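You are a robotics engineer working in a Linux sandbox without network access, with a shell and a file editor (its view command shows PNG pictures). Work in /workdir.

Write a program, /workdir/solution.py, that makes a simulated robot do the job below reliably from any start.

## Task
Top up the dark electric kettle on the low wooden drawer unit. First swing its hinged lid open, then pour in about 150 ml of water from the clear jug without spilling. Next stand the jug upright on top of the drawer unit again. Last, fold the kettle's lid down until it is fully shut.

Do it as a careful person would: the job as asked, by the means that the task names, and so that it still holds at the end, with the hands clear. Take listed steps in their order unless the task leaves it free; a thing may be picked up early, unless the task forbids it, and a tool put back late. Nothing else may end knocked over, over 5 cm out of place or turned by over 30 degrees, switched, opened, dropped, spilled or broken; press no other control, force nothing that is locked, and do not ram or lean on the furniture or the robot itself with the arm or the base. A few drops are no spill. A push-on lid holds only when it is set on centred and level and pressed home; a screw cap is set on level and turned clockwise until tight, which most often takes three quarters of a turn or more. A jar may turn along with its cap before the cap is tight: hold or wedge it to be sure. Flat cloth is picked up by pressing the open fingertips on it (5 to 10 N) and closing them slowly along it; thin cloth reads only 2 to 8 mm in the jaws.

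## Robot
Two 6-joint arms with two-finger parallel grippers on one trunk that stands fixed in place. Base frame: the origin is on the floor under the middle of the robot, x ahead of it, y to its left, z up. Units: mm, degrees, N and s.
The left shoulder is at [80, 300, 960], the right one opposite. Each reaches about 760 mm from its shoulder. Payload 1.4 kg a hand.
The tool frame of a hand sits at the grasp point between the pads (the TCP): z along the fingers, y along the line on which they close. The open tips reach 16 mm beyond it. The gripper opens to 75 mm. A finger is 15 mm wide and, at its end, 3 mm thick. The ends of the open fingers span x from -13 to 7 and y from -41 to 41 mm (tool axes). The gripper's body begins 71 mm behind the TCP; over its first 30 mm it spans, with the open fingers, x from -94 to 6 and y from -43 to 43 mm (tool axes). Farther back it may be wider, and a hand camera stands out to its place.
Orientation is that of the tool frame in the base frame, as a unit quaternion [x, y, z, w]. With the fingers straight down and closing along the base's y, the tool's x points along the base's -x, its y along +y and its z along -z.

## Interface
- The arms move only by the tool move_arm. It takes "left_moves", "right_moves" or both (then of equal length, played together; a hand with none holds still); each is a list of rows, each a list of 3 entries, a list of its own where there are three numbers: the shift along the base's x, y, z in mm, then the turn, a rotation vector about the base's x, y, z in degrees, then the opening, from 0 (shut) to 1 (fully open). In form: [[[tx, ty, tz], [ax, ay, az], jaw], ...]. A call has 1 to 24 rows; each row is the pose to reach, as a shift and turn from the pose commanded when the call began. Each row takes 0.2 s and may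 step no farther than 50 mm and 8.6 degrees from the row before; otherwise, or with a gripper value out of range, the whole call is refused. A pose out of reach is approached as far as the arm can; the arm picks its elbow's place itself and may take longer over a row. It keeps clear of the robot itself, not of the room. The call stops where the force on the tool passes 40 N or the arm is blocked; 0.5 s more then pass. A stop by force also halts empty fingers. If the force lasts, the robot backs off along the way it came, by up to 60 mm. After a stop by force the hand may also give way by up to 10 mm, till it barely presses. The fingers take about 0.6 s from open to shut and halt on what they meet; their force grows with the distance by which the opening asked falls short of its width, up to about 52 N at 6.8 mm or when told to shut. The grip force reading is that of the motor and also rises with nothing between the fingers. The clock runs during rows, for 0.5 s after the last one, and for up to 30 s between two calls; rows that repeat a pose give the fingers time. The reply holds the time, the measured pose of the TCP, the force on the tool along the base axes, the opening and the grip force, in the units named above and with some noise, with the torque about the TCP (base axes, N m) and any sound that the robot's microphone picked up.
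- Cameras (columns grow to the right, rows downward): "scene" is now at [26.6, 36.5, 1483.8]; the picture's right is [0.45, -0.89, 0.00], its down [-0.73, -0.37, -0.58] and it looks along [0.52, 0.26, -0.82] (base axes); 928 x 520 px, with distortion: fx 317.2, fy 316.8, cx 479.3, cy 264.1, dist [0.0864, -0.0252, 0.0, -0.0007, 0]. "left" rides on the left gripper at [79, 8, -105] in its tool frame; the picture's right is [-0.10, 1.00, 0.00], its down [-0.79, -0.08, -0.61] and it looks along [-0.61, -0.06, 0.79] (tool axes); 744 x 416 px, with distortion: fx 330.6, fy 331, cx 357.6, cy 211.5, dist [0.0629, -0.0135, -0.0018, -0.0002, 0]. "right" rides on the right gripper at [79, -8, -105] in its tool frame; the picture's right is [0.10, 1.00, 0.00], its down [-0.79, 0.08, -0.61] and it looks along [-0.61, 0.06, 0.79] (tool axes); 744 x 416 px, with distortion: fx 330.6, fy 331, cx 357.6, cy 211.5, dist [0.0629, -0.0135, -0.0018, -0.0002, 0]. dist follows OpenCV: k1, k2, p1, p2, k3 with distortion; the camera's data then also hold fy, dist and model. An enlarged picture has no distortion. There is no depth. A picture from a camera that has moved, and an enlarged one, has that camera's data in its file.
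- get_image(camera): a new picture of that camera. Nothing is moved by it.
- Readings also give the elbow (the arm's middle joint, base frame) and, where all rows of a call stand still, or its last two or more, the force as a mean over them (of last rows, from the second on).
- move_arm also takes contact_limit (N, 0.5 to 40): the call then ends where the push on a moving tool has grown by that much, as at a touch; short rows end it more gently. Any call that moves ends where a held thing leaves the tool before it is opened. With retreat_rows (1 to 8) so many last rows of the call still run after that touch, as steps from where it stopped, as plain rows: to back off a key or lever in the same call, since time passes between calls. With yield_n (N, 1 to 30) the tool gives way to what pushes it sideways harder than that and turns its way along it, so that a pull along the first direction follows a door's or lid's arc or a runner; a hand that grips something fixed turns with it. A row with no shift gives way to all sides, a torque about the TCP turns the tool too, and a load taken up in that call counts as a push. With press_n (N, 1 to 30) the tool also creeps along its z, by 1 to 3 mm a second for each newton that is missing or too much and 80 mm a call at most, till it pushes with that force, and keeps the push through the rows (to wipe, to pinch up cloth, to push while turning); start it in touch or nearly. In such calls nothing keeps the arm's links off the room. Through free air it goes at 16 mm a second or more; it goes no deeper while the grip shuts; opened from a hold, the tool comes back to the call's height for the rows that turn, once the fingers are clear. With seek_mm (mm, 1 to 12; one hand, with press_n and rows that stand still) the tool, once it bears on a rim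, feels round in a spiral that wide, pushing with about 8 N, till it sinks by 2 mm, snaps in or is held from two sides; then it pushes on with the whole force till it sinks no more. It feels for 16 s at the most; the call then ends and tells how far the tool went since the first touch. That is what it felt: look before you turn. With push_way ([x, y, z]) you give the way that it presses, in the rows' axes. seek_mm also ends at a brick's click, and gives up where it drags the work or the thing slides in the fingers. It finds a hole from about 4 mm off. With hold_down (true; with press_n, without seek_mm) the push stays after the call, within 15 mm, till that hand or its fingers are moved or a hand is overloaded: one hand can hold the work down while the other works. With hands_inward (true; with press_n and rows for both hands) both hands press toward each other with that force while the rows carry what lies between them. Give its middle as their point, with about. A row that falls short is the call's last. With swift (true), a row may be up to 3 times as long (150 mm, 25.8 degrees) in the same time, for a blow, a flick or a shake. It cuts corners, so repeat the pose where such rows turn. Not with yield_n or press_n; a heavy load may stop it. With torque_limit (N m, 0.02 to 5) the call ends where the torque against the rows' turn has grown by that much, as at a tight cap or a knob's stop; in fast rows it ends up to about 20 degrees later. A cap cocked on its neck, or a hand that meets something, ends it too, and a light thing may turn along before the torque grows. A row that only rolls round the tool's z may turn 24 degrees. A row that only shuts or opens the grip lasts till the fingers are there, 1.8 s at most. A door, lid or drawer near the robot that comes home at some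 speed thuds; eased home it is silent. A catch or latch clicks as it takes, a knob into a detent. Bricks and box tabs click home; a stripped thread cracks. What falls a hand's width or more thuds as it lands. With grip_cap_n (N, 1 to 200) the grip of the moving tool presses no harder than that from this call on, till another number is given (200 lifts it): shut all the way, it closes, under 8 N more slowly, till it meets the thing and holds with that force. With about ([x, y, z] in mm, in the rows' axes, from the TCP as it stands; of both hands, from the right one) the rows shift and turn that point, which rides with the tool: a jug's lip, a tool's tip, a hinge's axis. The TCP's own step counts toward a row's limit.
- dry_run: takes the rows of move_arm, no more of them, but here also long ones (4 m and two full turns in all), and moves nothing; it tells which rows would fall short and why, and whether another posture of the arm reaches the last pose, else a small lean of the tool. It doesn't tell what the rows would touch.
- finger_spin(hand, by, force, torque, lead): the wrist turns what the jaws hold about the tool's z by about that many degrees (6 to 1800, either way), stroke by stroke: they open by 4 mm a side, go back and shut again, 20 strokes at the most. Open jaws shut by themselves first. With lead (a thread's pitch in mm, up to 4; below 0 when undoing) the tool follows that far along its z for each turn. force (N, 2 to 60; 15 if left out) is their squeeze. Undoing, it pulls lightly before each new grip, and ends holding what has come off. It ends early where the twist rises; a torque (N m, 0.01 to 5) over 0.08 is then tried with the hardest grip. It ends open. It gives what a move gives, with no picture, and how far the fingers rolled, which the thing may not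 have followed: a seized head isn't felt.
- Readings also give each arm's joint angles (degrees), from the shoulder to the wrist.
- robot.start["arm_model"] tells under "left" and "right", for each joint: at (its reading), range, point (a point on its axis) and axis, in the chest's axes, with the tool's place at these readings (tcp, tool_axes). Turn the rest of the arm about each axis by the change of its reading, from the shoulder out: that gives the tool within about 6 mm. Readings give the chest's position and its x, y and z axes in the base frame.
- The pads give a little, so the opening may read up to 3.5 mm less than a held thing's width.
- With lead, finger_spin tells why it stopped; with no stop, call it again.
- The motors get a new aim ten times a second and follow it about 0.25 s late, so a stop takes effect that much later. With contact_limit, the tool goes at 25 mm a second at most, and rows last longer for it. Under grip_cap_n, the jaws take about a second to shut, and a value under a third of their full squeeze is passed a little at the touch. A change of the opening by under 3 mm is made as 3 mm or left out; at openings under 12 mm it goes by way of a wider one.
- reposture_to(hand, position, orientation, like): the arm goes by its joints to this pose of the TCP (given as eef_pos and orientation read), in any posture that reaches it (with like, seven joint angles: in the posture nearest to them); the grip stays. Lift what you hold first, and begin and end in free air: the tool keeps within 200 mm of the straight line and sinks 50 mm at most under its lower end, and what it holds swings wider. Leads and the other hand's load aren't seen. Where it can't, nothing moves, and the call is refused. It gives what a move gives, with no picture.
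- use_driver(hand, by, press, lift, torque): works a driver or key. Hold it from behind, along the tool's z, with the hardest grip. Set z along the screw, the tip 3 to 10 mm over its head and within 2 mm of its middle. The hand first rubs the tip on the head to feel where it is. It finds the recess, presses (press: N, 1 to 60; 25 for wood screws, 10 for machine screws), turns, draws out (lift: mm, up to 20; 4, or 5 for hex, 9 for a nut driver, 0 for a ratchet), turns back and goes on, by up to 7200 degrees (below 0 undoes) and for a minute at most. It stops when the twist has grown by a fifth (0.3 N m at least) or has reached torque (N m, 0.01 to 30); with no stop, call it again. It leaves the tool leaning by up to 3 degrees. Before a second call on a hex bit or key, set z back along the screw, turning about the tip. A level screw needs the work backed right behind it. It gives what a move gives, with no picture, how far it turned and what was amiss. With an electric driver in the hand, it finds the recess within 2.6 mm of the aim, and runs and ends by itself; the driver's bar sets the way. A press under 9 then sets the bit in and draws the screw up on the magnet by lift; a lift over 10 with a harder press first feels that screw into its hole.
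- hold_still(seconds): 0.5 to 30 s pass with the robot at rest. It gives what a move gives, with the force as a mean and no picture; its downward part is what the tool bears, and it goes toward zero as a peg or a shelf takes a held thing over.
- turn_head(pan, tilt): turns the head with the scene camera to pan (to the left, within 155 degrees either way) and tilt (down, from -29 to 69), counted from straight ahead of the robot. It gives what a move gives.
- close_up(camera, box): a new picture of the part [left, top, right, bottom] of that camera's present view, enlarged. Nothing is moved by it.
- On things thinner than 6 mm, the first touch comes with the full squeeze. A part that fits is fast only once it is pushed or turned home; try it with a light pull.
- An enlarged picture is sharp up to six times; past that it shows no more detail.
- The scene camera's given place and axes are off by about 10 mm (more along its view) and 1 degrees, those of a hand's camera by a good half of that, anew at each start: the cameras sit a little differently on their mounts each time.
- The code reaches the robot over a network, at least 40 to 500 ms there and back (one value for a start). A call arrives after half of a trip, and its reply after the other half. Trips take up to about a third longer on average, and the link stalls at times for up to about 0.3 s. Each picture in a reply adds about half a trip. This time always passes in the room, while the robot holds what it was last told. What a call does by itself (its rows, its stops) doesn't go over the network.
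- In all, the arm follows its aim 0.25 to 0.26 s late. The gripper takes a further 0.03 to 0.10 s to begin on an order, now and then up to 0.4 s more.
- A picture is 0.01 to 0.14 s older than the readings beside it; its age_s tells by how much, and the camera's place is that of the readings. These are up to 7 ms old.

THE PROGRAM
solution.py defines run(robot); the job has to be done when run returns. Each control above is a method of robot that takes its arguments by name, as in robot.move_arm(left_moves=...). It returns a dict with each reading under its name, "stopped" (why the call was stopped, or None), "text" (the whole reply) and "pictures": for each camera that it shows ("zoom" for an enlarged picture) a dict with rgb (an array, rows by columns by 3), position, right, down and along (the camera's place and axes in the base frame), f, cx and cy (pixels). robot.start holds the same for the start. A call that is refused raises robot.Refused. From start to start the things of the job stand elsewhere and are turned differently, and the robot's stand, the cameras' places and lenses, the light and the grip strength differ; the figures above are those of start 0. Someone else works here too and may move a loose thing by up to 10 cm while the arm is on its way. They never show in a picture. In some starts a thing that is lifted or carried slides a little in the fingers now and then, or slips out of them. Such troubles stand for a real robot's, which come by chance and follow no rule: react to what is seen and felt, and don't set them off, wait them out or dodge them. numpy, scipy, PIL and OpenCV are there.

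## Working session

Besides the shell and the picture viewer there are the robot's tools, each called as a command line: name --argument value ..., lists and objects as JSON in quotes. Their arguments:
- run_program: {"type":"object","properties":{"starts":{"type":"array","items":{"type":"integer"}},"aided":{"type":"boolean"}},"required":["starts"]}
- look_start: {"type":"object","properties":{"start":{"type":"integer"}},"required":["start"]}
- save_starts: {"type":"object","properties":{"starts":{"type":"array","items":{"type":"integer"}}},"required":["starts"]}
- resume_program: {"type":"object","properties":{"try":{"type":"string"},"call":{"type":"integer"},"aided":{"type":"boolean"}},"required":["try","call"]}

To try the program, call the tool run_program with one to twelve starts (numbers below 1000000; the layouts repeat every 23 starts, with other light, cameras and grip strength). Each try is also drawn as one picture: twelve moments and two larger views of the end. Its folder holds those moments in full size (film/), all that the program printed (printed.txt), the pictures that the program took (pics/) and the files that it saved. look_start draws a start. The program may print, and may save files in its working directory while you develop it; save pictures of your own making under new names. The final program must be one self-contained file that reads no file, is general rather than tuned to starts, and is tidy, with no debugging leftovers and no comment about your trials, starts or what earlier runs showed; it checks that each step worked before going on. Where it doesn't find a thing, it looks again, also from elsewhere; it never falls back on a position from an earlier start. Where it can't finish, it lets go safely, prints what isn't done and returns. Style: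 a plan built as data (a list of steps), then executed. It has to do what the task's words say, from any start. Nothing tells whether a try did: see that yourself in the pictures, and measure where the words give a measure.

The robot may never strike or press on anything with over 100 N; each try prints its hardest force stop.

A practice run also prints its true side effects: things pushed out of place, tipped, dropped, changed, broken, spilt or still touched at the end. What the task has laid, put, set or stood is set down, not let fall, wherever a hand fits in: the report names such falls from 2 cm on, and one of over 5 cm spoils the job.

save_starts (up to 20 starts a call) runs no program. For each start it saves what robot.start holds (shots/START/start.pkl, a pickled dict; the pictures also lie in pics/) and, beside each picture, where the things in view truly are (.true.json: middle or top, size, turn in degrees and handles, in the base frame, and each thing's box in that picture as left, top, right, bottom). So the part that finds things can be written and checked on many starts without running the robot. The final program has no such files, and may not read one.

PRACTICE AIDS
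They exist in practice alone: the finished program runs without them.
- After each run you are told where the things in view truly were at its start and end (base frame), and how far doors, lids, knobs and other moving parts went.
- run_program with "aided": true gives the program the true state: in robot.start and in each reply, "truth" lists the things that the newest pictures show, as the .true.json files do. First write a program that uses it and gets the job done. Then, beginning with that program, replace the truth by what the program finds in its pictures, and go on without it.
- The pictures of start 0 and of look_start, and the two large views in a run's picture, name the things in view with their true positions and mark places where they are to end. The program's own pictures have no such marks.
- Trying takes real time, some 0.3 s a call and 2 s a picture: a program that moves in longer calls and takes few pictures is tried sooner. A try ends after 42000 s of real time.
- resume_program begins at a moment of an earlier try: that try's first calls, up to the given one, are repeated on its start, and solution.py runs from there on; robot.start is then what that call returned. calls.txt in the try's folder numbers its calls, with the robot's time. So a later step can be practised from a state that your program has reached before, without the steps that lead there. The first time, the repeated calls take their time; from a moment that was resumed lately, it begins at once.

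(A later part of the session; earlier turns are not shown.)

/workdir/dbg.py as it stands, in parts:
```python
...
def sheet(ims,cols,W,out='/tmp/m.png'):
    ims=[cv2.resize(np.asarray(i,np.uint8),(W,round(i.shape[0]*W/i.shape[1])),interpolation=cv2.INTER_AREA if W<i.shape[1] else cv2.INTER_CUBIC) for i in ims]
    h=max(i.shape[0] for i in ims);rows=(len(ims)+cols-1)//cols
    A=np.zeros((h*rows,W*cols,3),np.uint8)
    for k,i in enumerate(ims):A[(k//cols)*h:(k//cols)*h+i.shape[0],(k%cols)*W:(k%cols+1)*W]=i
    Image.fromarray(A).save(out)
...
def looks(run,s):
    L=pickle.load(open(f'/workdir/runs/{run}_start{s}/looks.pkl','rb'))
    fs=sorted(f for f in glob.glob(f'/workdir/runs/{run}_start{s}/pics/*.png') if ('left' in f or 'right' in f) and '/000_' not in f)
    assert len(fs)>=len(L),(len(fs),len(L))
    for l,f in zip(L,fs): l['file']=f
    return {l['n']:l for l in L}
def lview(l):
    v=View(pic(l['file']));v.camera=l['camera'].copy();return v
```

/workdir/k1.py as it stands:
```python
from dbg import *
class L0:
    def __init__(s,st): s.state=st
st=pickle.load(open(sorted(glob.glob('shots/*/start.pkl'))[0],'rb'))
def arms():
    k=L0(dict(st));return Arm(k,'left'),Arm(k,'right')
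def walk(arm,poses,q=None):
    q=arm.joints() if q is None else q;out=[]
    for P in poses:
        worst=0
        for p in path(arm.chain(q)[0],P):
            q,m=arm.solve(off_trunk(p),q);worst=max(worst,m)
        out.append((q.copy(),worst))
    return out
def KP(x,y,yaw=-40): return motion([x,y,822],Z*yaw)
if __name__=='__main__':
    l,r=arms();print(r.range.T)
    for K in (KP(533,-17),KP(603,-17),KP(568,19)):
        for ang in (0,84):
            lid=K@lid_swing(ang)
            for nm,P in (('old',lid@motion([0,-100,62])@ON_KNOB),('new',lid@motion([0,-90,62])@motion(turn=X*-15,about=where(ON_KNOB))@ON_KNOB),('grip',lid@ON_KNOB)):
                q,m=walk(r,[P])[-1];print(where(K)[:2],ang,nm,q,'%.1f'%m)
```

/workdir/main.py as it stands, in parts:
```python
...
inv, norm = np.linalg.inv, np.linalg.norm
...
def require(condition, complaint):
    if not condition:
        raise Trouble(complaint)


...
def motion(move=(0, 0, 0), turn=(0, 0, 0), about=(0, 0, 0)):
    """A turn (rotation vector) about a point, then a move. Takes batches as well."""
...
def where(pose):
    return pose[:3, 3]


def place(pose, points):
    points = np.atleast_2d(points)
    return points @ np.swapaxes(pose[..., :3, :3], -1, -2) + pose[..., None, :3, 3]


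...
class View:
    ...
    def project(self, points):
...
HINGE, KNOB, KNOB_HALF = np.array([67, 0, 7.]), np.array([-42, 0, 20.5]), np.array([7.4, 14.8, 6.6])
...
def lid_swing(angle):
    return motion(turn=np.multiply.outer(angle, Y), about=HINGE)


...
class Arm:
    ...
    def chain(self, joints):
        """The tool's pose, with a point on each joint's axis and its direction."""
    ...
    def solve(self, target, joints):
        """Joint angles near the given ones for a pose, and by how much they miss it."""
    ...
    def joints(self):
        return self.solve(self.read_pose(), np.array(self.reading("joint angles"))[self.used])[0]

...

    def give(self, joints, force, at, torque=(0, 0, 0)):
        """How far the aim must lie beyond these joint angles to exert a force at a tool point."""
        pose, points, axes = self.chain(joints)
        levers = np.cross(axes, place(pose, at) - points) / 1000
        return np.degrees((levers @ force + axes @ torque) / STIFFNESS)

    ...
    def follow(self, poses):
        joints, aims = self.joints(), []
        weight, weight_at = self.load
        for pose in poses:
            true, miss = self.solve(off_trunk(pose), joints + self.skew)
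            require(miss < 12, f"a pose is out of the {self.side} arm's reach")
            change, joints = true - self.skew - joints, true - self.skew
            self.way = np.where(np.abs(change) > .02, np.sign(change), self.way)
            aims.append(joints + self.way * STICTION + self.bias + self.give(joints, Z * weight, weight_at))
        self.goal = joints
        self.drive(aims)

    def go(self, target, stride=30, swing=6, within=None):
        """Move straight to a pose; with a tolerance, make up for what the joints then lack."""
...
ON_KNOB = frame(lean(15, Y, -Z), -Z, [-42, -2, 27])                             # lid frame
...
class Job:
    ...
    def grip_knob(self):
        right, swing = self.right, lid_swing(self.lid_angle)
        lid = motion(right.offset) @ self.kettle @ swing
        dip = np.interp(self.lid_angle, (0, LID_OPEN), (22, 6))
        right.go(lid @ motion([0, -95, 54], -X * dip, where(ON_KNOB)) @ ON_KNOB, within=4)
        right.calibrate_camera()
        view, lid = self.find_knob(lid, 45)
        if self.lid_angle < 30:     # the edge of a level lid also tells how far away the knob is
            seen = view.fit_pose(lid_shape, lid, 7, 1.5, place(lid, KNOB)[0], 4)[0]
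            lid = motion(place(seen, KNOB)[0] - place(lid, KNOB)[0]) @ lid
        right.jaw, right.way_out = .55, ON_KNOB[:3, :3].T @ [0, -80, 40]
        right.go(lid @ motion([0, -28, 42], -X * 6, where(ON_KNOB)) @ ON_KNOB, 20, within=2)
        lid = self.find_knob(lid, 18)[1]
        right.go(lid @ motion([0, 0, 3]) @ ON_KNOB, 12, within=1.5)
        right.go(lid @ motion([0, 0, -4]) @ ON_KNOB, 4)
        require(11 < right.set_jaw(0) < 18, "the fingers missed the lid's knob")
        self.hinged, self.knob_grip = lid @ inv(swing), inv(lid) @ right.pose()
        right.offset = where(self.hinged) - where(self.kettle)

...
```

```bash
cd /workdir && cat > k7.py <<'E'
from k1 import *
l,r=arms()
L=looks('032',65)[112];mount=inv(L['tool'])@L['camera'];v=lview(L)
for K in (KP(618,-17,-32),KP(610,-17,-35),KP(533,-17,-40)):
  lid=K@lid_swing(85);print(where(K),'grip',*['%s %.0f'%(np.round(q).astype(int),m) for q,m in walk(r,[lid@motion([0,-80,40])@ON_KNOB,lid@motion([0,0,3])@ON_KNOB])])
  for dy,dz,dip in ((-95,54,6),(-95,66,0),(-95,78,-6),(-95,88,-12),(-95,100,-18),(-28,42,6),(-28,52,0),(-28,62,-6),(-28,74,-12),(-45,42,6),(-45,52,0),(-45,62,-6),(-45,74,-12),(-60,30,12),(-60,52,0),(-60,62,-6)):
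    P=lid@motion([0,dy,dz],-X*dip,where(ON_KNOB))@ON_KNOB
    q,m=walk(r,[P])[0];q,m2=r.solve(P,q);T=r.chain(q)[0];v.camera=T@mount
    print('  ',dy,dz,dip,np.round(q).astype(int),'%.0f %.0f'%(m,m2),'cam',where(inv(lid)@v.camera)-KNOB,'px',v.project(place(lid,KNOB))[0])
E
python k7.py
```

```text
[618. -17. 822.] grip [ -2  85  25 -15  15  80] 0 [  6  90  16 -13  25  82] 9
   -95 54 6 [-4 89 16 -9 10 79] 18 16 cam [   1.7 -222.7    8.6] px [348.   76.8]
   -95 66 0 [ -4  89  16 -11  15  81] 10 10 cam [   1.3 -216.7   14.3] px [353.5  29.8]
   -95 78 -6 [ -5  89  16 -13  19  83] 4 4 cam [   1.4 -209.9   20.3] px [358.8 -26.6]
   -95 88 -12 [ -5  84  27 -21  24  84] 0 0 cam [   1.7 -202.4   23.3] px [364.4 -90.4]
   -95 100 -18 [ -5  80  37 -27  30  85] 0 0 cam [   1.7 -194.4   24.7] px [ 371.3 -175.7]
   -28 42 6 [  2  89  16 -12  20  81] 34 34 cam [  -0.2 -162.   -21.3] px [344.5 118.4]
   -28 52 0 [  2  89  16 -13  24  83] 27 27 cam [  -0.2 -154.6  -16.1] px [348.8  78.3]
   -28 62 -6 [  1  90  16 -14  28  84] 20 20 cam [   0.1 -146.6  -10.7] px [353.4  31.6]
   -28 74 -12 [  1  90  16 -15  33  84] 14 14 cam [   0.4 -138.1   -4.2] px [359.1 -30.7]
   -45 42 6 [  1  89  16 -11  17  81] 27 27 cam [   0.4 -176.6  -14.4] px [345.8 108.8]
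   -45 52 0 [  0  89  16 -12  21  82] 20 20 cam [   0.4 -169.6   -9.3] px [350.3  67.7]
   -45 62 -6 [  0  90  16 -14  25  83] 13 13 cam [   0.7 -161.9   -3.9] px [355.1  19.6]
   -45 74 -12 [  0  90  16 -15  30  84] 7 7 cam [   1.1 -153.6    2.5] px [361.  -44.4]
   -60 30 12 [ 0 89 16 -9 10 79] 27 27 cam [   1.5 -195.4  -14. ] px [341.8 142. ]
   -60 52 0 [ -1  89  16 -12  19  82] 14 14 cam [   0.9 -183.    -3.3] px [351.3  60.8]
   -60 62 -6 [ -1  90  16 -14  23  83] 7 7 cam [   1.2 -175.5    2. ] px [356.2  12.1]
[610. -17. 822.] grip [ -2  73  50 -29  18  81] 0 [  6  81  33 -22  26  83] 0
   -95 54 6 [-4 83 27 -9 10 75] 5 0 cam [   1.7 -219.2   25.4] px [351.8  67.5]
   -95 66 0 [ -5  78  38 -22  15  80] 0 0 cam [   1.7 -214.9   24.8] px [355.3  22.7]
   -95 78 -6 [ -5  75  45 -28  21  83] 0 0 cam [   1.7 -209.3   24.8] px [359.6 -30.5]
   -95 88 -12 [ -5  72  52 -34  27  84] 0 0 cam [   1.7 -202.4   23.4] px [364.4 -90.4]
   -95 100 -18 [ -6  70  57 -37  32  85] 0 0 cam [   1.7 -194.4   24.7] px [ 371.3 -175.7]
   -28 42 6 [  2  89  16 -11  19  81] 18 18 cam [   0.9 -157.9   -4.2] px [348.  100.1]
   -28 52 0 [  1  89  16 -12  23  82] 10 10 cam [   1.1 -150.8    0.9] px [352.7  56. ]
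   -28 62 -6 [  1  90  16 -14  27  84] 3 3 cam [   1.5 -142.9    6.2] px [358.1   3.3]
   -28 74 -12 [  1  84  29 -22  33  85] 0 0 cam [   1.7 -135.4    9.3] px [364.  -61.7]
   -45 42 6 [  0  89  16 -10  16  80] 10 10 cam [   1.4 -172.4    3.2] px [349.2  92.4]
   -45 52 0 [  0  89  16 -12  20  82] 2 2 cam [   1.6 -165.6    8.3] px [354.   47.7]
   -45 62 -6 [  0  82  32 -22  26  83] 0 0 cam [   1.7 -159.3    8.8] px [358.1   1.7]
   -45 74 -12 [ -1  78  41 -28  31  85] 0 0 cam [   1.7 -152.4    9.3] px [363.  -57.3]
   -60 30 12 [ 0 89 16 -6 10 77] 14 10 cam [   2.2 -190.5    3.8] px [345.2 129.5]
   -60 52 0 [ -1  82  30 -19  19  81] 0 0 cam [   1.7 -179.9   10.8] px [354.  47.]
   -60 62 -6 [ -2  77  41 -27  24  83] 0 0 cam [   1.7 -174.3    8.8] px [357.5   4. ]
[533. -17. 822.] grip [ -3  50  97 -54  22  82] 0 [  7  55  88 -51  32  83] 0
   -95 54 6 [ -5  53  90 -45  14  78] 0 0 cam [   1.7 -219.2   25.4] px [351.8  67.5]
   -95 66 0 [ -6  52  93 -51  19  81] 0 0 cam [   1.7 -214.9   24.8] px [355.3  22.7]
   -95 78 -6 [ -7  51  95 -55  24  83] 0 0 cam [   1.7 -209.3   24.8] px [359.5 -30.5]
   -95 88 -12 [ -7  50  98 -58  30  85] 0 0 cam [   1.7 -202.4   23.4] px [364.4 -90.4]
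   -95 100 -18 [ -7  49 101 -60  36  85] 0 0 cam [   1.7 -194.4   24.7] px [ 371.3 -175.7]
   -28 42 6 [  1  59  77 -41  20  80] 0 0 cam [   1.7 -152.2   13.4] px [352.2  78.6]
   -28 52 0 [  1  58  82 -46  26  83] 0 0 cam [   1.7 -147.9   10.8] px [355.2  41.5]
   -28 62 -6 [  1  56  85 -50  32  84] 0 0 cam [   1.7 -142.3    8.8] px [358.8  -1.4]
   -28 74 -12 [  0  55  88 -53  37  85] 0 0 cam [   1.7 -135.4    9.4] px [364.  -61.8]
   -45 42 6 [  0  57  82 -43  19  80] 0 0 cam [   1.7 -169.2   13.4] px [351.5  82. ]
   -45 52 0 [ -1  56  86 -48  25  82] 0 0 cam [   1.7 -164.9   10.8] px [354.5  44.7]
   -45 62 -6 [ -1  54  89 -52  30  84] 0 0 cam [   1.7 -159.3    8.8] px [358.1   1.7]
   -45 74 -12 [ -1  53  92 -55  36  85] 0 0 cam [   1.7 -152.4    9.4] px [363.  -57.3]
   -60 30 12 [ -1  56  82 -38  13  75] 0 0 cam [   1.7 -187.2   14.4] px [348. 122.]
   -60 52 0 [ -2  54  89 -50  23  82] 0 0 cam [   1.7 -179.9   10.8] px [354.  47.]
   -60 62 -6 [ -2  53  93 -54  29  84] 0 0 cam [   1.7 -174.3    8.8] px [357.5   4. ]
```

```bash
cd /workdir && python - <<'E'
from dbg import *
ims=[]
for run,s in (('032',65),('032',66),('032',47)):
    L=looks(run,s)
    for n,l in L.items():
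        if l['step']=='grip_knob' and n>60: ims.append(np.array(Image.open(l['file']).convert('RGB')));print(s,n)
sheet(ims[:9],3,500)
E
```

```text
65 112
66 126
66 128
66 142
66 145
47 117
47 120
```

View /tmp/m.png

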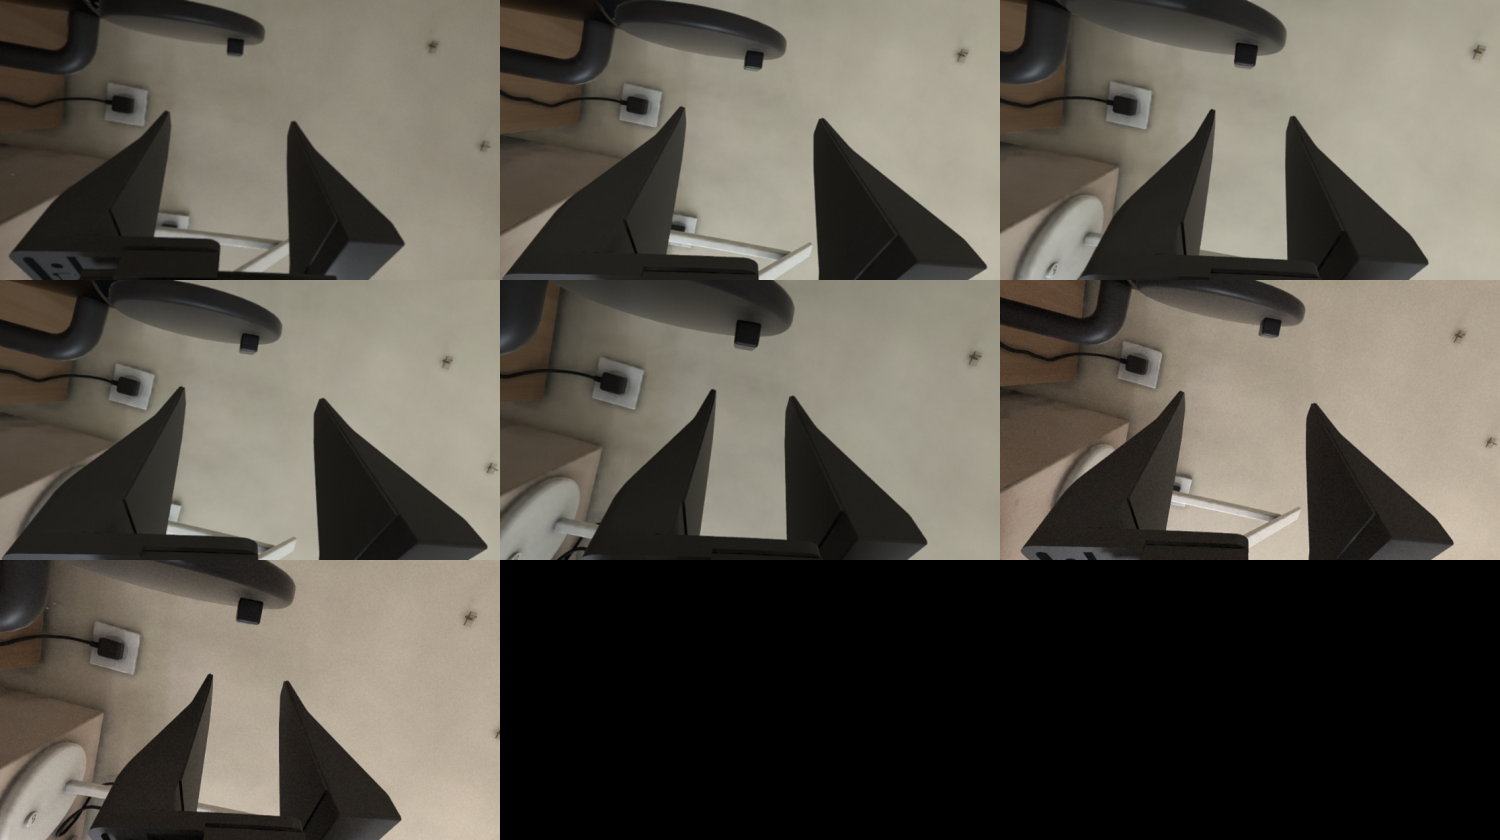

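```bash
cd /workdir && python - <<'E'
s=open('main.py').read()
s=s.replace('''            require(miss < 12, f"a pose is out of the {self.side} arm's reach")''','''            require(miss < (12 if weight else 35), f"a pose is out of the {self.side} arm's reach")''')
s=s.replace('''    def give(self, joints, force''','''    def reaches(self, pose):
        return self.solve(pose, self.joints() + self.skew)[1] < 4

    def give(self, joints, force''')
s=s.replace('''        right.go(lid @ motion([0, -28, 42], -X * 6, where(ON_KNOB)) @ ON_KNOB, 20, within=2)
''','''        posts = [lid @ motion([0, -back, 42], -X * 6, where(ON_KNOB)) @ ON_KNOB for back in (28, 50, 72, 95)]
        right.go(next(filter(right.reaches, posts), posts[-1]), 20, within=2)
''')
open('main.py','w').write(s)
E
cat > k8.py <<'E'
from k1 import *
l,r=arms()
for K in (KP(625,-12,-30),KP(618,-17,-32),KP(610,-17,-35),KP(603,-17,-40)):
    lid=K@lid_swing(85)
    o=walk(r,[lid@motion([0,-95,54],-X*6,where(ON_KNOB))@ON_KNOB])
    ms=[r.solve(lid@motion([0,-b,42],-X*6,where(ON_KNOB))@ON_KNOB,o[0][0])[1] for b in (28,50,72,95)]
    G=lid@motion([0,0,3])@ON_KNOB
    o+=walk(r,[G,G@motion(ON_KNOB[:3,:3].T@[0,-80,40]),r.park],o[0][0])
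    print(where(K),np.array(ms),*['%.0f'%m for q,m in o])
E
python k8.py; cat main.py dev.py > solution.py
```

```text
[625. -12. 822.] [46.5 37.8 29.4 21.3] 29 21 13 0
[618. -17. 822.] [34.1 25.1 16.5  8.2] 18 9 0 0
[610. -17. 822.] [17.6  7.9  0.   0. ] 5 0 0 0
[603. -17. 822.] [0. 0. 0. 0.] 0 0 0 0
```

run_program --starts '[65,66,70,88,89,76]' --aided true

```text
start 65: the program ran to its end; ended at 232 s after 137 calls; force stops 0; side effects: none; picture: runs/033_start65/film.png
truly, at the start (base frame, mm): kettle lid middle [603.0, -17.0, 830.0], turned to -0.0 degrees (shut 0.0, open 85.0); water jug middle [441.0, 64.0, 660.0], turned -136.0 degrees; electric kettle middle [621.0, -32.0, 719.0], turned -40.0 degrees; tissue pack middle [661.0, 187.0, 761.0], turned -137.0 degrees; tissue pack middle [661.0, 187.0, 726.0], turned -133.0 degrees; tissue pack middle [661.0, 187.0, 691.0], turned -137.0 degrees; tissue pack middle [661.0, 187.0, 656.0], turned -133.0 degrees; clear tub middle [668.0, 202.0, 670.0], turned -135.0 degrees; cup lid middle [771.0, -403.0, 894.0], turned -135.0 degrees; takeaway cup middle [771.0, -403.0, 805.0], turned -135.0 degrees; pedestal key middle [621.0, -234.0, 538.0], turned -135.0 degrees; pedestal lock middle [636.0, -222.0, 538.0], turned to 90.0 degrees (shut 0.0, open 90.0); kettle base middle [605.0, -18.0, 611.0], turned -40.0 degrees; small card box middle [827.0, -304.0, 767.0], turned -105.0 degrees
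truly, at the end (base frame, mm): kettle lid middle [605.0, -17.0, 830.0], turned to -0.0 degrees (shut 0.0, open 85.0); water jug middle [473.0, 49.0, 660.0], turned -132.0 degrees; electric kettle middle [623.0, -31.0, 719.0], turned -36.0 degrees; pedestal top top [678.0, 49.0, 600.0], turned -45.0 degrees; tissue pack middle [661.0, 187.0, 761.0], turned -137.0 degrees; tissue pack middle [661.0, 187.0, 726.0], turned -133.0 degrees; tissue pack middle [661.0, 187.0, 691.0], turned -137.0 degrees; cup lid middle [771.0, -403.0, 894.0], turned -135.0 degrees; tissue pack middle [661.0, 187.0, 656.0], turned -133.0 degrees; clear tub middle [668.0, 202.0, 670.0], turned -135.0 degrees
truly, parts that move: kettle lid turns from 0 (shut) to 85 (open) degrees: -0 at the start, -0 to 85 on the way, -0 at the end; pedestal lock turns from 0 (shut) to 90 (open) degrees: 90 at the start, 90 to 90 on the way, 90 at the end; pedestal top drawer slides from 0 (shut) to 330 (open) mm: 0 at the start, 0 to 0 on the way, 0 at the end; desk lamp head turns from 0 (shut) to 60 (open) degrees: 48 at the start, 48 to 48 on the way, 48 at the end; desk lamp power button slides from 0 (shut) to 2 (open) mm: -0 at the start, -0 to -0 on the way, -0 at the end; pedestal middle drawer slides from 0 (shut) to 330 (open) mm: 0 at the start, 0 to 0 on the way, 0 at the end
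Done: about 152 ml poured, the jug stands, the lid is shut.

start 66: the program ran to its end; ended at 224 s after 137 calls; force stops 0; side effects: none; picture: runs/033_start66/film.png
truly, at the start (base frame, mm): kettle lid middle [603.0, -17.0, 830.0], turned to -0.0 degrees (shut 0.0, open 85.0); water jug middle [490.0, 105.0, 660.0], turned -129.0 degrees; electric kettle middle [621.0, -32.0, 719.0], turned -40.0 degrees; tissue pack middle [661.0, 187.0, 761.0], turned -137.0 degrees; tissue pack middle [661.0, 187.0, 726.0], turned -133.0 degrees; tissue pack middle [661.0, 187.0, 691.0], turned -137.0 degrees; tissue pack middle [661.0, 187.0, 656.0], turned -133.0 degrees; clear tub middle [668.0, 202.0, 670.0], turned -135.0 degrees; cup lid middle [771.0, -403.0, 894.0], turned -135.0 degrees; tissue pack middle [661.0, 187.0, 621.0], turned -137.0 degrees; takeaway cup middle [771.0, -403.0, 805.0], turned -135.0 degrees; pedestal key middle [621.0, -234.0, 538.0], turned -135.0 degrees; pedestal lock middle [636.0, -222.0, 538.0], turned to 90.0 degrees (shut 0.0, open 90.0); kettle switch middle [688.0, -88.0, 639.0], turned to 0.0 degrees (shut 0.0, open 14.0); small card box middle [827.0, -304.0, 767.0], turned -105.0 degrees; kettle base middle [605.0, -18.0, 611.0], turned -40.0 degrees
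truly, at the end (base frame, mm): kettle lid middle [604.0, -16.0, 830.0], turned to -0.0 degrees (shut 0.0, open 85.0); water jug middle [515.0, 89.0, 660.0], turned -125.0 degrees; electric kettle middle [622.0, -31.0, 719.0], turned -38.0 degrees; tissue pack middle [661.0, 187.0, 761.0], turned -137.0 degrees; tissue pack middle [661.0, 187.0, 726.0], turned -133.0 degrees; tissue pack middle [661.0, 187.0, 691.0], turned -137.0 degrees; tissue pack middle [661.0, 187.0, 656.0], turned -133.0 degrees; clear tub middle [668.0, 202.0, 670.0], turned -135.0 degrees; cup lid middle [771.0, -403.0, 894.0], turned -135.0 degrees; tissue pack middle [661.0, 187.0, 621.0], turned -137.0 degrees; takeaway cup middle [771.0, -403.0, 805.0], turned -135.0 degrees
truly, parts that move: kettle lid turns from 0 (shut) to 85 (open) degrees: -0 at the start, -0 to 85 on the way, -0 at the end; pedestal lock turns from 0 (shut) to 90 (open) degrees: 90 at the start, 90 to 90 on the way, 90 at the end; kettle switch turns from 0 (shut) to 14 (open) degrees: 0 at the start, 0 to 0 on the way, 0 at the end; pedestal top drawer slides from 0 (shut) to 330 (open) mm: 0 at the start, 0 to 0 on the way, 0 at the end; desk lamp head turns from 0 (shut) to 60 (open) degrees: 48 at the start, 48 to 48 on the way, 48 at the end; desk lamp power button slides from 0 (shut) to 2 (open) mm: -0 at the start, -0 to -0 on the way, -0 at the end; pedestal middle drawer slides from 0 (shut) to 330 (open) mm: 0 at the start, 0 to 0 on the way, 0 at the end
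Done: about 148 ml poured, the jug stands, the lid is shut.

start 70: the program ran to its end; ended at 569 s after 336 calls; force stops 0; side effects: none; picture: runs/033_start70/film.png
truly, at the start (base frame, mm): kettle lid middle [603.0, -17.0, 830.0], turned to -0.0 degrees (shut 0.0, open 85.0); water jug middle [459.0, 77.0, 660.0], turned -139.0 degrees; electric kettle middle [621.0, -32.0, 719.0], turned -40.0 degrees; pedestal top top [678.0, 49.0, 600.0], turned -45.0 degrees; tissue pack middle [661.0, 187.0, 761.0], turned -137.0 degrees; tissue pack middle [661.0, 187.0, 726.0], turned -133.0 degrees; tissue pack middle [661.0, 187.0, 691.0], turned -137.0 degrees; tissue pack middle [661.0, 187.0, 656.0], turned -133.0 degrees; clear tub middle [668.0, 202.0, 670.0], turned -135.0 degrees; cup lid middle [771.0, -403.0, 894.0], turned -135.0 degrees; takeaway cup middle [771.0, -403.0, 805.0], turned -135.0 degrees; pedestal key middle [621.0, -234.0, 538.0], turned -135.0 degrees; pedestal lock middle [636.0, -222.0, 538.0], turned to 90.0 degrees (shut 0.0, open 90.0); small card box middle [827.0, -304.0, 767.0], turned -105.0 degrees; kettle base middle [605.0, -18.0, 611.0], turned -40.0 degrees
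truly, at the end (base frame, mm): kettle lid middle [643.0, -35.0, 892.0], turned to 68.4 degrees (shut 0.0, open 85.0); water jug middle [478.0, 61.0, 660.0], turned -139.0 degrees; electric kettle middle [624.0, -27.0, 719.0], turned -24.0 degrees; tissue pack middle [661.0, 187.0, 761.0], turned -137.0 degrees; tissue pack middle [661.0, 187.0, 726.0], turned -133.0 degrees; kettle base middle [604.0, -18.0, 611.0], turned -39.0 degrees; small card box middle [827.0, -304.0, 767.0], turned -105.0 degrees; tissue pack middle [661.0, 187.0, 691.0], turned -137.0 degrees; tissue pack middle [661.0, 187.0, 656.0], turned -133.0 degrees; desk lamp head middle [965.0, -188.0, 1045.0], turned to 48.0 degrees (shut 0.0, open 60.0); kettle base cord middle [848.0, 15.0, 615.0]; cup lid middle [771.0, -403.0, 894.0], turned -135.0 degrees; clear tub middle [668.0, 202.0, 670.0], turned -135.0 degrees; desk lamp middle [986.0, -166.0, 912.0], turned -45.0 degrees; kettle base plug middle [946.0, 98.0, 720.0], turned -45.0 degrees; takeaway cup middle [771.0, -403.0, 805.0], turned -135.0 degrees
truly, parts that move: kettle lid turns from 0 (shut) to 85 (open) degrees: -0 at the start, -0 to 82.3 on the way, 68.4 at the end; pedestal lock turns from 0 (shut) to 90 (open) degrees: 90 at the start, 90 to 90 on the way, 90 at the end; pedestal top drawer slides from 0 (shut) to 330 (open) mm: 0 at the start, 0 to 0 on the way, 0 at the end; desk lamp power button slides from 0 (shut) to 2 (open) mm: -0 at the start, -0 to -0 on the way, -0 at the end; desk lamp head turns from 0 (shut) to 60 (open) degrees: 48 at the start, 48 to 48 on the way, 48 at the end; pedestal middle drawer slides from 0 (shut) to 330 (open) mm: 0 at the start, 0 to 0 on the way, 0 at the end
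Setback: the lid's catch did not give.
Setback: the lid's catch did not give.
Setback: the lid's catch did not give.
Setback: the lid's catch did not give.
Setback: the right arm fell short.
Setback: the fingers missed the lid's knob.
Setback: the right arm fell short.
Setback: the right arm fell short.
Setback: the right arm fell short.
Stopped, as the hands could not be cleared. Not done: shut the lid.

start 88: the program ran to its end; ended at 257 s after 158 calls; force stops 0; side effects: none; picture: runs/033_start88/film.png
truly, at the start (base frame, mm): kettle lid middle [603.0, -17.0, 830.0], turned to -0.0 degrees (shut 0.0, open 85.0); water jug middle [441.0, 64.0, 660.0], turned -136.0 degrees; electric kettle middle [621.0, -32.0, 719.0], turned -40.0 degrees; tissue pack middle [661.0, 187.0, 761.0], turned -137.0 degrees; tissue pack middle [661.0, 187.0, 726.0], turned -133.0 degrees; tissue pack middle [661.0, 187.0, 691.0], turned -137.0 degrees; tissue pack middle [661.0, 187.0, 656.0], turned -133.0 degrees; clear tub middle [668.0, 202.0, 670.0], turned -135.0 degrees; cup lid middle [771.0, -403.0, 894.0], turned -135.0 degrees; takeaway cup middle [771.0, -403.0, 805.0], turned -135.0 degrees; pedestal key middle [621.0, -234.0, 538.0], turned -135.0 degrees; pedestal lock middle [636.0, -222.0, 538.0], turned to 90.0 degrees (shut 0.0, open 90.0); kettle base middle [605.0, -18.0, 611.0], turned -40.0 degrees; small card box middle [827.0, -304.0, 767.0], turned -105.0 degrees
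truly, at the end (base frame, mm): kettle lid middle [603.0, -16.0, 830.0], turned to -0.0 degrees (shut 0.0, open 85.0); water jug middle [468.0, 51.0, 660.0], turned -130.0 degrees; electric kettle middle [621.0, -32.0, 720.0], turned -40.0 degrees; tissue pack middle [661.0, 187.0, 761.0], turned -137.0 degrees; tissue pack middle [661.0, 187.0, 726.0], turned -133.0 degrees; cup lid middle [771.0, -403.0, 894.0], turned -135.0 degrees; tissue pack middle [661.0, 187.0, 691.0], turned -137.0 degrees; takeaway cup middle [771.0, -403.0, 805.0], turned -135.0 degrees; tissue pack middle [661.0, 187.0, 656.0], turned -133.0 degrees
truly, parts that move: kettle lid turns from 0 (shut) to 85 (open) degrees: -0 at the start, -0 to 85 on the way, -0 at the end; pedestal lock turns from 0 (shut) to 90 (open) degrees: 90 at the start, 90 to 90 on the way, 90 at the end; pedestal top drawer slides from 0 (shut) to 330 (open) mm: 0 at the start, 0 to 0 on the way, 0 at the end; desk lamp head turns from 0 (shut) to 60 (open) degrees: 48 at the start, 48 to 48 on the way, 48 at the end; desk lamp power button slides from 0 (shut) to 2 (open) mm: -0 at the start, -0 to -0 on the way, -0 at the end; pedestal middle drawer slides from 0 (shut) to 330 (open) mm: 0 at the start, 0 to 0 on the way, 0 at the end
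Setback: the right arm was stopped: stopped in row 2 (right hand): the held thing left the tool; the commanded pose is now the measured one.
Done: about 153 ml poured, the jug stands, the lid is shut.

start 89: the program ran to its end; ended at 224 s after 138 calls; force stops 0; side effects: none; picture: runs/033_start89/film.png
truly, at the start (base frame, mm): kettle lid middle [603.0, -17.0, 830.0], turned to -0.0 degrees (shut 0.0, open 85.0); water jug middle [490.0, 105.0, 660.0], turned -129.0 degrees; electric kettle middle [621.0, -32.0, 719.0], turned -40.0 degrees; tissue pack middle [661.0, 187.0, 761.0], turned -137.0 degrees; tissue pack middle [661.0, 187.0, 726.0], turned -133.0 degrees; tissue pack middle [661.0, 187.0, 691.0], turned -137.0 degrees; tissue pack middle [661.0, 187.0, 656.0], turned -133.0 degrees; clear tub middle [668.0, 202.0, 670.0], turned -135.0 degrees; cup lid middle [771.0, -403.0, 894.0], turned -135.0 degrees; tissue pack middle [661.0, 187.0, 621.0], turned -137.0 degrees; takeaway cup middle [771.0, -403.0, 805.0], turned -135.0 degrees; pedestal key middle [621.0, -234.0, 538.0], turned -135.0 degrees; pedestal lock middle [636.0, -222.0, 538.0], turned to 90.0 degrees (shut 0.0, open 90.0); small card box middle [827.0, -304.0, 767.0], turned -105.0 degrees; kettle base middle [605.0, -18.0, 611.0], turned -40.0 degrees
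truly, at the end (base frame, mm): kettle lid middle [605.0, -17.0, 830.0], turned to -0.0 degrees (shut 0.0, open 85.0); water jug middle [510.0, 84.0, 660.0], turned -126.0 degrees; electric kettle middle [623.0, -31.0, 719.0], turned -35.0 degrees; tissue pack middle [661.0, 187.0, 761.0], turned -137.0 degrees; tissue pack middle [661.0, 187.0, 726.0], turned -133.0 degrees; tissue pack middle [661.0, 187.0, 691.0], turned -137.0 degrees; tissue pack middle [661.0, 187.0, 656.0], turned -133.0 degrees; clear tub middle [668.0, 202.0, 670.0], turned -135.0 degrees; cup lid middle [771.0, -403.0, 894.0], turned -135.0 degrees; tissue pack middle [661.0, 187.0, 621.0], turned -137.0 degrees; takeaway cup middle [771.0, -403.0, 805.0], turned -135.0 degrees
truly, parts that move: kettle lid turns from 0 (shut) to 85 (open) degrees: -0 at the start, -0 to 85 on the way, -0 at the end; pedestal lock turns from 0 (shut) to 90 (open) degrees: 90 at the start, 90 to 90 on the way, 90 at the end; pedestal top drawer slides from 0 (shut) to 330 (open) mm: 0 at the start, 0 to 0 on the way, 0 at the end; desk lamp head turns from 0 (shut) to 60 (open) degrees: 48 at the start, 48 to 48 on the way, 48 at the end; desk lamp power button slides from 0 (shut) to 2 (open) mm: -0 at the start, -0 to -0 on the way, -0 at the end; pedestal middle drawer slides from 0 (shut) to 330 (open) mm: 0 at the start, 0 to 0 on the way, 0 at the end
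Done: about 154 ml poured, the jug stands, the lid is shut.

start 76: the program ran to its end; ended at 304 s after 186 calls; force stops 0; side effects: none; picture: runs/033_start76/film.png
truly, at the start (base frame, mm): kettle lid middle [568.0, 19.0, 830.0], turned to -0.0 degrees (shut 0.0, open 85.0); water jug middle [431.0, 117.0, 660.0], turned 40.0 degrees; electric kettle middle [586.0, 4.0, 719.0], turned -40.0 degrees; tissue pack middle [626.0, 223.0, 761.0], turned -137.0 degrees; tissue pack middle [626.0, 223.0, 726.0], turned -133.0 degrees; tissue pack middle [626.0, 223.0, 691.0], turned -137.0 degrees; tissue pack middle [626.0, 223.0, 656.0], turned -133.0 degrees; clear tub middle [633.0, 237.0, 670.0], turned -135.0 degrees; cup lid middle [735.0, -368.0, 894.0], turned -135.0 degrees; takeaway cup middle [735.0, -368.0, 805.0], turned -135.0 degrees; pedestal key middle [586.0, -199.0, 538.0], turned -135.0 degrees; small card box middle [792.0, -269.0, 767.0], turned -105.0 degrees; pedestal lock middle [601.0, -187.0, 538.0], turned to 90.0 degrees (shut 0.0, open 90.0); kettle base middle [569.0, 18.0, 611.0], turned -40.0 degrees
truly, at the end (base frame, mm): kettle lid middle [569.0, 18.0, 830.0], turned to -0.0 degrees (shut 0.0, open 85.0); water jug middle [471.0, 102.0, 660.0], turned 44.0 degrees; electric kettle middle [586.0, 4.0, 719.0], turned -38.0 degrees; tissue pack middle [626.0, 223.0, 761.0], turned -137.0 degrees; tissue pack middle [626.0, 223.0, 726.0], turned -133.0 degrees; tissue pack middle [626.0, 223.0, 691.0], turned -137.0 degrees; cup lid middle [735.0, -368.0, 894.0], turned -135.0 degrees; tissue pack middle [626.0, 223.0, 656.0], turned -133.0 degrees; clear tub middle [633.0, 237.0, 670.0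], turned -135.0 degrees; takeaway cup middle [735.0, -368.0, 805.0], turned -135.0 degrees; tissue pack middle [626.0, 223.0, 621.0], turned -137.0 degrees
truly, parts that move: kettle lid turns from 0 (shut) to 85 (open) degrees: -0 at the start, -0 to 85 on the way, -0 at the end; pedestal lock turns from 0 (shut) to 90 (open) degrees: 90 at the start, 90 to 90 on the way, 90 at the end; kettle switch turns from 0 (shut) to 14 (open) degrees: 0 at the start, 0 to 0 on the way, 0 at the end; pedestal top drawer slides from 0 (shut) to 330 (open) mm: 0 at the start, 0 to 0 on the way, 0 at the end; desk lamp head turns from 0 (shut) to 60 (open) degrees: 48 at the start, 48 to 48 on the way, 48 at the end; desk lamp power button slides from 0 (shut) to 2 (open) mm: -0 at the start, -0 to -0 on the way, -0 at the end; pedestal middle drawer slides from 0 (shut) to 330 (open) mm: 0 at the start, 0 to 0 on the way, 0 at the end
Setback: the lid is no longer open.
Done: about 152 ml poured, the jug stands, the lid is shut.
```

```bash
cd /workdir; python sl.py 033; sed -n 17,75p runs/033_start70/log.txt | cut -c1-175
```

```text
65: (lid -0.4/-0.0) K.36 K.37 k.69 L.63 k.70 pop7 (lid 84.6/84.6) [V268.0 .46] j.36 j.22 j.26 j.26 j.18 j.20 j.24 <tilt 65.2/66> j.21 [V141.4 .30] <tilt 68.0/68> j.24 [V113.8 .20] j.18 j.25 slidez5.3r-0.7 [V115.9 .40] (lid 85.0/84.5) k.67 k.66 press16 (lid 0.0/-0.0)
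66: (lid 0.1/-0.0) K.39 K.37 k.62 L.62 k.55 pop8 (lid 79.6/84.8) [V269.1 .10] [V253.6 .49] j.29 j.18 j.24 j.25 j.19 j.22 j.21 <tilt 66.8/67> j.25 [V128.4 .27] <tilt 69.2/70> j.24 [V103.8 .22] j.19 j.24 slidez5.9r1.3 [V105.2 .44] (lid 79.8/84.8) k.59 k.67 press12 (lid 0.3/-0.0)
70: (lid -0.3/-0.0) K.38 K.40 k.60 L.59 k.71 
      !![unlatch_lid] the lid's catch did not give
      (lid 0.1/-0.0) K.43 K.39 k.70 L.58 k.72 
      !![unlatch_lid] the lid's catch did not give
      (lid 0.1/-0.0) K.42 K.38 k.70 L.62 k.74 
      !![unlatch_lid] the lid's catch did not give
      (lid 0.2/-0.0) K.42 K.37 k.67 L.61 k.73 
      !![unlatch_lid] the lid's catch did not give
      (lid 0.1/-0.0) K.41 K.38 k.68 L.65 k.76 pop16 (lid 83.4/82.3) [V257.6 .49] j.36 j.27 j.29 j.29 j.22 j.22 j.25 <tilt 66.2/66> j.24 [V122.7 .20] <tilt 68.5/68> j.25 [V110.4 .19] j.22 j.27 slidez3.8r-0.3 [V119.3 .46] (lid 84.9/82.1) 
      !![grip_knob] the right arm fell short
      (lid 84.7/82.1) k.68 k.75 
      !![grip_knob] the fingers missed the lid's knob
      
      !![clear_hands] the right arm fell short
      
      !![clear_hands] the right arm fell short
      
      !![clear_hands] the right arm fell short
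     
76: (lid -0.3/-0.0) K.40 K.43 k.57 L.53 k.64 pop12 (lid 84.4/83.7) [V265.0 .11] [V265.0 .55] j.41 j.32 j.29 j.28 j.21 
      !![bring_jug_to_kettle] the lid is no longer open
      j.22 j.28 [V264.2 .52] j.41 j.33 j.28 j.30 j.23 j.27 j.32 <tilt 65.8/66> j.30 [V134.0 .39] <tilt 68.4/69> j.30 [V109.2 .33] j.25 j.29 slidez-0.7r0.7 [V113.2 .47] (lid 84.2/83.2) k.68 k.45 press18 (lid -0.4/-0.0)
88: (lid 0.2/-0.0) K.47 K.41 k.75 L.68 k.74 pop8 (lid 82.0/85.0) [V238.9 .47] j.41 j.25 j.32 j.32 j.23 j.31 j.30 <tilt 68.0/68> j.31 [V120.9 .37] <tilt 70.9/71> j.29 [V86.0 .28] j.22 j.30 slidez3.3r-7.4 [V86.2 .42] (lid 82.2/85.0) k.75 k.71 
      !![press_lid_home] the right arm was stopped: stopped in row 2 (right hand): the held 
      (lid 1.0/2.6) k.75 L.64 k.73 press16 (lid 0.2/-0.0)
89: (lid -0.5/-0.0) K.37 K.39 k.62 L.54 k.53 pop5 (lid 81.3/85.0) [V274.2 .14] [V366.0 .04] [V291.3 .04] [V550.2 .09] [V323.6 .06] [V317.2 .04] [V231.7 .45] j.30 j.21 j.26 j.26 j.22 j.26 j.26 <tilt 68.9/69> j.27 [V109.5 .21] <tilt 72.1/72> j.25 [V72.6 .17] j.21 j.26 slidez1.1r-0.2 [V265.2 .08] [V78.2 .40] (lid 80.1/84.9) k.63 k.64 press12 (lid 0.1/-0.0)
   fit kettle_shape sc 0.40 move 0.1 -0.3 0.7 turn 0.1 -0.1 -0.4
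<< reach_for_spout None lid -0.3 V None offL -9.8 13.9 -7.6 offR 0.0 0.0 0.0 skew 1.8 2.4 2.1 |  lid -0.0 K 621.0 -32.0 719.0 t0 y-40.0 J 459.0 77.0 660.0 t0 y-139.0
>> grip_knob #9
   #10 t19.5 r n19 P 519.3 -76.3 911.2 F 0.2 0.0 1.2 w75.0 | lid -0.0 K 621.0 -32.0 719.0 t0 y-40.0 J 459.0 77.0 660.0 t0 y-139.0
   look #11 right
   look #12 right
   knob sc 0.60 shift -13.8 -0.0 2.4
   fit lid_shape sc 0.59 move 2.0 5.2 -3.8 turn 3.0 2.3 -0.9
   #13 t22.9 r n6 P 551.1 -11.5 897.7 F -1.4 -0.3 0.2 w41.0 | lid -0.0 K 621.0 -32.0 719.0 t0 y-40.0 J 459.0 77.0 660.0 t0 y-139.0
   #14 t24.1 r n2 P 550.5 -9.7 899.3 F 2.5 0.6 -1.4 w41.0 | lid -0.0 K 621.0 -32.0 719.0 t0 y-40.0 J 459.0 77.0 660.0 t0 y-139.0
   look #15 right
   knob sc 0.71 shift -4.8 0.0 -0.6
   #16 t26.7 r n7 P 562.9 15.8 861.7 F -1.7 -1.7 2.3 w41.0 | lid -0.0 K 621.0 -32.0 719.0 t0 y-40.0 J 459.0 77.0 660.0 t0 y-139.0
   #17 t27.9 r n2 P 564.3 14.2 858.8 F -2.8 -0.9 2.1 w41.0 | lid -0.0 K 621.0 -32.0 719.0 t0 y-40.0 J 459.0 77.0 660.0 t0 y-139.0
   #18 t29.2 r n3 P 565.3 14.2 854.2 F -4.5 -2.1 2.9 w41.0 | lid -0.0 K 621.0 -32.0 719.0 t0 y-40.0 J 459.0 77.0 660.0 t0 y-139.0
   #19 t31.6 r n7 P 567.1 13.1 856.4 F -2.7 -1.5 2.4 w14.8 | lid -0.0 K 622.0 -31.0 719.0 t0 y-39.0 J 459.0 77.0 660.0 t0 y-139.0
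<< grip_knob None lid -0.3 V None offL -9.8 13.9 -7.6 offR -11.5 16.0 0.6 skew 1.8 2.4 2.1 |  lid -0.0 K 622.0 -31.0 719.0 t0 y-39.0 J 459.0 77.0 660.0 t0 y-139.0
>> unlatch_lid #19
   #20 t33.2 l n4 P 527.4 35.2 845.6 F -3.7 1.9 2.0 w0.0 | lid -0.0 K 622.0 -31.0 719.0 t0 y-39.0 J 459.0 77.0 660.0 t0 y-139.0
   #21 t34.7 l n4 P 527.5 34.6 836.8 F -0.5 0.3 3.0 w0.0 | lid -0.0 K 622.0 -31.0 719.0 t0 y-39.0 J 459.0 77.0 660.0 t0 y-139.0
   #22 t35.9 l n2 P 526.3 35.8 834.0 F 0.0 0.2 3.1 w0.0 | lid -0.0 K 622.0 -31.0 719.0 t0 y-39.0 J 459.0 77.0 660.0 t0 y-139.0
   #23 t37.1 l n2 P 526.3 37.0 832.8 F -0.5 0.1 5.3 w0.0 | lid -0.0 K 622.0 -31.0 719.0 t0 y-39.0 J 459.0 77.0 660.0 t0 y-139.0
   #24 t38.2 l n2 P 525.0 37.8 830.4 F -1.0 -0.7 7.8 w0.0 | lid -0.0 K 622.0 -31.0 719.0 t0 y-39.0 J 459.0 77.0 660.0 t0 y-139.0
   #25 t39.4 l n2 P 523.9 37.5 828.7 F 1.3 -1.1 11.8 w0.0 | lid -0.0 K 622.0 -31.0 719.0 t0 y-39.0 J 459.0 77.0 660.0 t0 y-139.0
   #26 t40.5 l n2 P 522.7 38.2 826.2 F 0.9 0.4 15.5 w0.0 | lid -0.0 K 622.0 -31.0 719.0 t0 y-39.0 J 459.0 77.0 660.0 t0 y-139.0
   #27 t41.7 r n2 P 567.7 12.8 858.5 F 2.7 0.9 -3.3 w14.4 | lid 0.0 K 622.0 -31.0 719.0 t0 y-39.0 J 459.0 77.0 660.0 t0 y-139.0
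   #28 t42.9 r n2 P 568.3 11.9 859.2 F 1.7 1.5 -5.2 w14.4 | lid 0.0 K 622.0 -31.0 719.0 t0 y-39.0 J 459.0 77.0 660.0 t0 y-139.0
   #29 t44.0 r n2 P 568.0 12.6 859.2 F -0.8 -0.2 -3.2 w14.4 | lid 0.1 K 622.0 -31.0 719.0 t0 y-39.0 J 459.0 77.0 660.0 t0 y-139.0
   #30 t45.2 r n2 P 567.9 13.0 859.7 F -2.6 -1.4 -4.8 w14.4 | lid 0.1 K 622.0 -31.0 719.0 t0 y-39.0 J 459.0 77.0 660.0 t0 y-139.0
   #31 t46.4 r n2 P 568.0 12.8 860.8 F 5.3 3.5 -9.3 w14.3 | lid 0.1 K 622.0 -31.0 719.0 t0 y-39.0 J 459.0 77.0 660.0 t0 y-139.0
   #32 t47.5 r n2 P 567.9 13.1 861.0 F 0.3 1.0 -8.5 w14.3 | lid 0.1 K 622.0 -31.0 719.0 t0 y-39.0 J 459.0 77.0 660.0 t0 y-139.0
   #33 t48.7 r n2 P 567.5 14.0 861.0 F -3.7 -2.3 -6.5 w14.3 | lid 0.1 K 622.0 -31.0 719.0 t0 y-39.0 J 459.0 77.0 660.0 t0 y-139.0
   #34 t49.8 r n2 P 567.9 13.4 861.8 F 1.1 0.9 -8.4 w14.3 | lid 0.1 K 622.0 -31.0 719.0 t0 y-39.0 J 459.0 77.0 660.0 t0 y-139.0
   #35 t51.0 r n2 P 567.8 13.9 862.3 F -2.2 0.3 -10.2 w14.3 | lid 0.1 K 622.0 -31.0 719.0 t0 y-39.0 J 459.0 77.0 660.0 t0 y-139.0
   #36 t52.2 r n2 P 568.3 13.4 862.5 F -2.5 -2.0 -10.4 w14.3 | lid 0.1 K 622.0 -31.0 719.0 t0 y-39.0 J 459.0 77.0 660.0 t0 y-139.0
   #37 t53.3 r n2 P 568.5 13.9 863.3 F -3.3 -2.2 -11.8 w14.3 | lid 0.1 K 622.0 -31.0 719.0 t0 y-39.0 J 459.0 77.0 660.0 t0 y-139.0
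   #38 t54.5 r n2 P 568.5 14.1 863.7 F 2.1 0.5 -14.1 w14.3 | lid 0.1 K 622.0 -31.0 719.0 t0 y-39.0 J 459.0 77.0 660.0 t0 y-139.0
   #39 t55.6 r n2 P 568.9 13.3 864.2 F -1.9 -1.2 -12.6 w14.3 | lid 0.2 K 622.0 -31.0 719.0 t0 y-39.0 J 459.0 77.0 660.0 t0 y-139.0
   #40 t56.8 r n2 P 569.0 13.7 865.0 F -0.1 0.7 -14.4 w14.3 | lid 0.2 K 622.0 -31.0 719.0 t0 y-39.0 J 459.0 77.0 660.0 t0 y-139.0
   #41 t58.4 r n4 P 568.2 11.5 859.2 F 4.1 1.2 -3.0 w14.3 | lid 0.1 K 622.0 -31.0 719.0 t0 y-39.0 J 459.0 77.0 660.0 t0 y-139.0
   #42 t60.1 r n5 P 569.7 8.3 861.2 F -2.8 4.4 -5.8 w15.3 | lid 0.2 K 622.0 -31.0 719.0 t1 y-38.0 J 459.0 77.0 660.0 t0 y-139.0
!! the lid's catch did not give
>> clear_hands #42
   #43 t62.1 l n6 P 525.3 33.0 836.9 F 0.0 -0.4 -0.5 w0.0 | lid 0.1 K 621.0 -32.0 720.0 t1 y-37.0 J 459.0 77.0 660.0 t0 y-139.0
   #44 t64.3 l n7 P 495.1 58.3 908.2 F 5.1 -1.7 -2.3 w0.0 | lid 0.1 K 621.0 -32.0 720.0 t2 y-36.0 J 459.0 77.0 660.0 t0 y-139.0
   #45 t68.6 l n17 P 364.3 294.9 946.0 F 8.0 -0.3 1.4 w75.0 | lid 0.1 K 621.0 -33.0 720.0 t2 y-36.0 J 459.0 77.0 660.0 t0 y-139.0
   #46 t70.5 r n6 P 568.6 5.2 861.3 F 0.2 1.5 -0.9 w15.3 | lid 0.0 K 621.0 -32.0 720.0 t2 y-36.0 J 459.0 77.0 660.0 t0 y-139.0
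   #47 t72.9 r n7 P 568.7 5.0 861.3 F -0.7 1.2 -0.2 w37.2 | lid -0.0 K 622.0 -31.0 719.0 t1 y-36.0 J 459.0 77.0 660.0 t0 y-139.0
   #48 t75.0 r n7 P 529.7 -62.6 903.6 F 5.1 2.6 -3.9 w37.2 | lid -0.0 K 622.0 -31.0 719.0 t1 y-36.0 J 459.0 77.0 660.0 t0 y-139.0
   #49 t80.0 r n21 P 358.3 -300.3 942.1 F -1.5 0.8 -1.7 w75.0 | lid -0.0 K 622.0 -31.0 719.0 t1 y-36.0 J 459.0 77.0 660.0 t0 y-139.0
<< clear_hands None lid -0.3 V None offL -9.8 13.9 -7.6 offR -11.5 16.0 0.6 skew 1.8 2.4 2.1 |  lid -0.0 K 622.0 -31.0 719.0 t1 y-36.0 J 459.0 77.0 660.0 t0 y-139.0
>> lid_is_open #49
   fit round_parts sc 0.52 move 0.2 4.5 7.7 turn 0.2 0.7 0.0
   fit shape sc 0.49 move -4.4 0.3 3.5 turn -0.0 -0.8 -0.7
   fit shape sc 0.49 move -0.1 -0.0 0.0 turn 0.0 -0.0 0.0
   fit round_parts sc 0.50 move 5.4 3.4 11.8 turn 0.2 0.7 0.0
   fit shape sc 0.34 move 0.1 -0.1 0.0 turn -0.1 0.1 0.8
   fit shape sc 0.35 move -0.1 0.0 0.2 turn 0.0 0.0 -0.2
<< lid_is_open False lid 0.1 V None offL -9.8 13.9 -7.6 offR -11.5 16.0 0.6 skew 1.8 2.4 2.1 |  lid -0.0 K 622.0 -31.0 719.0 t1 y-36.0 J 459.0 77.0 660.0 t0 y-139.0
```

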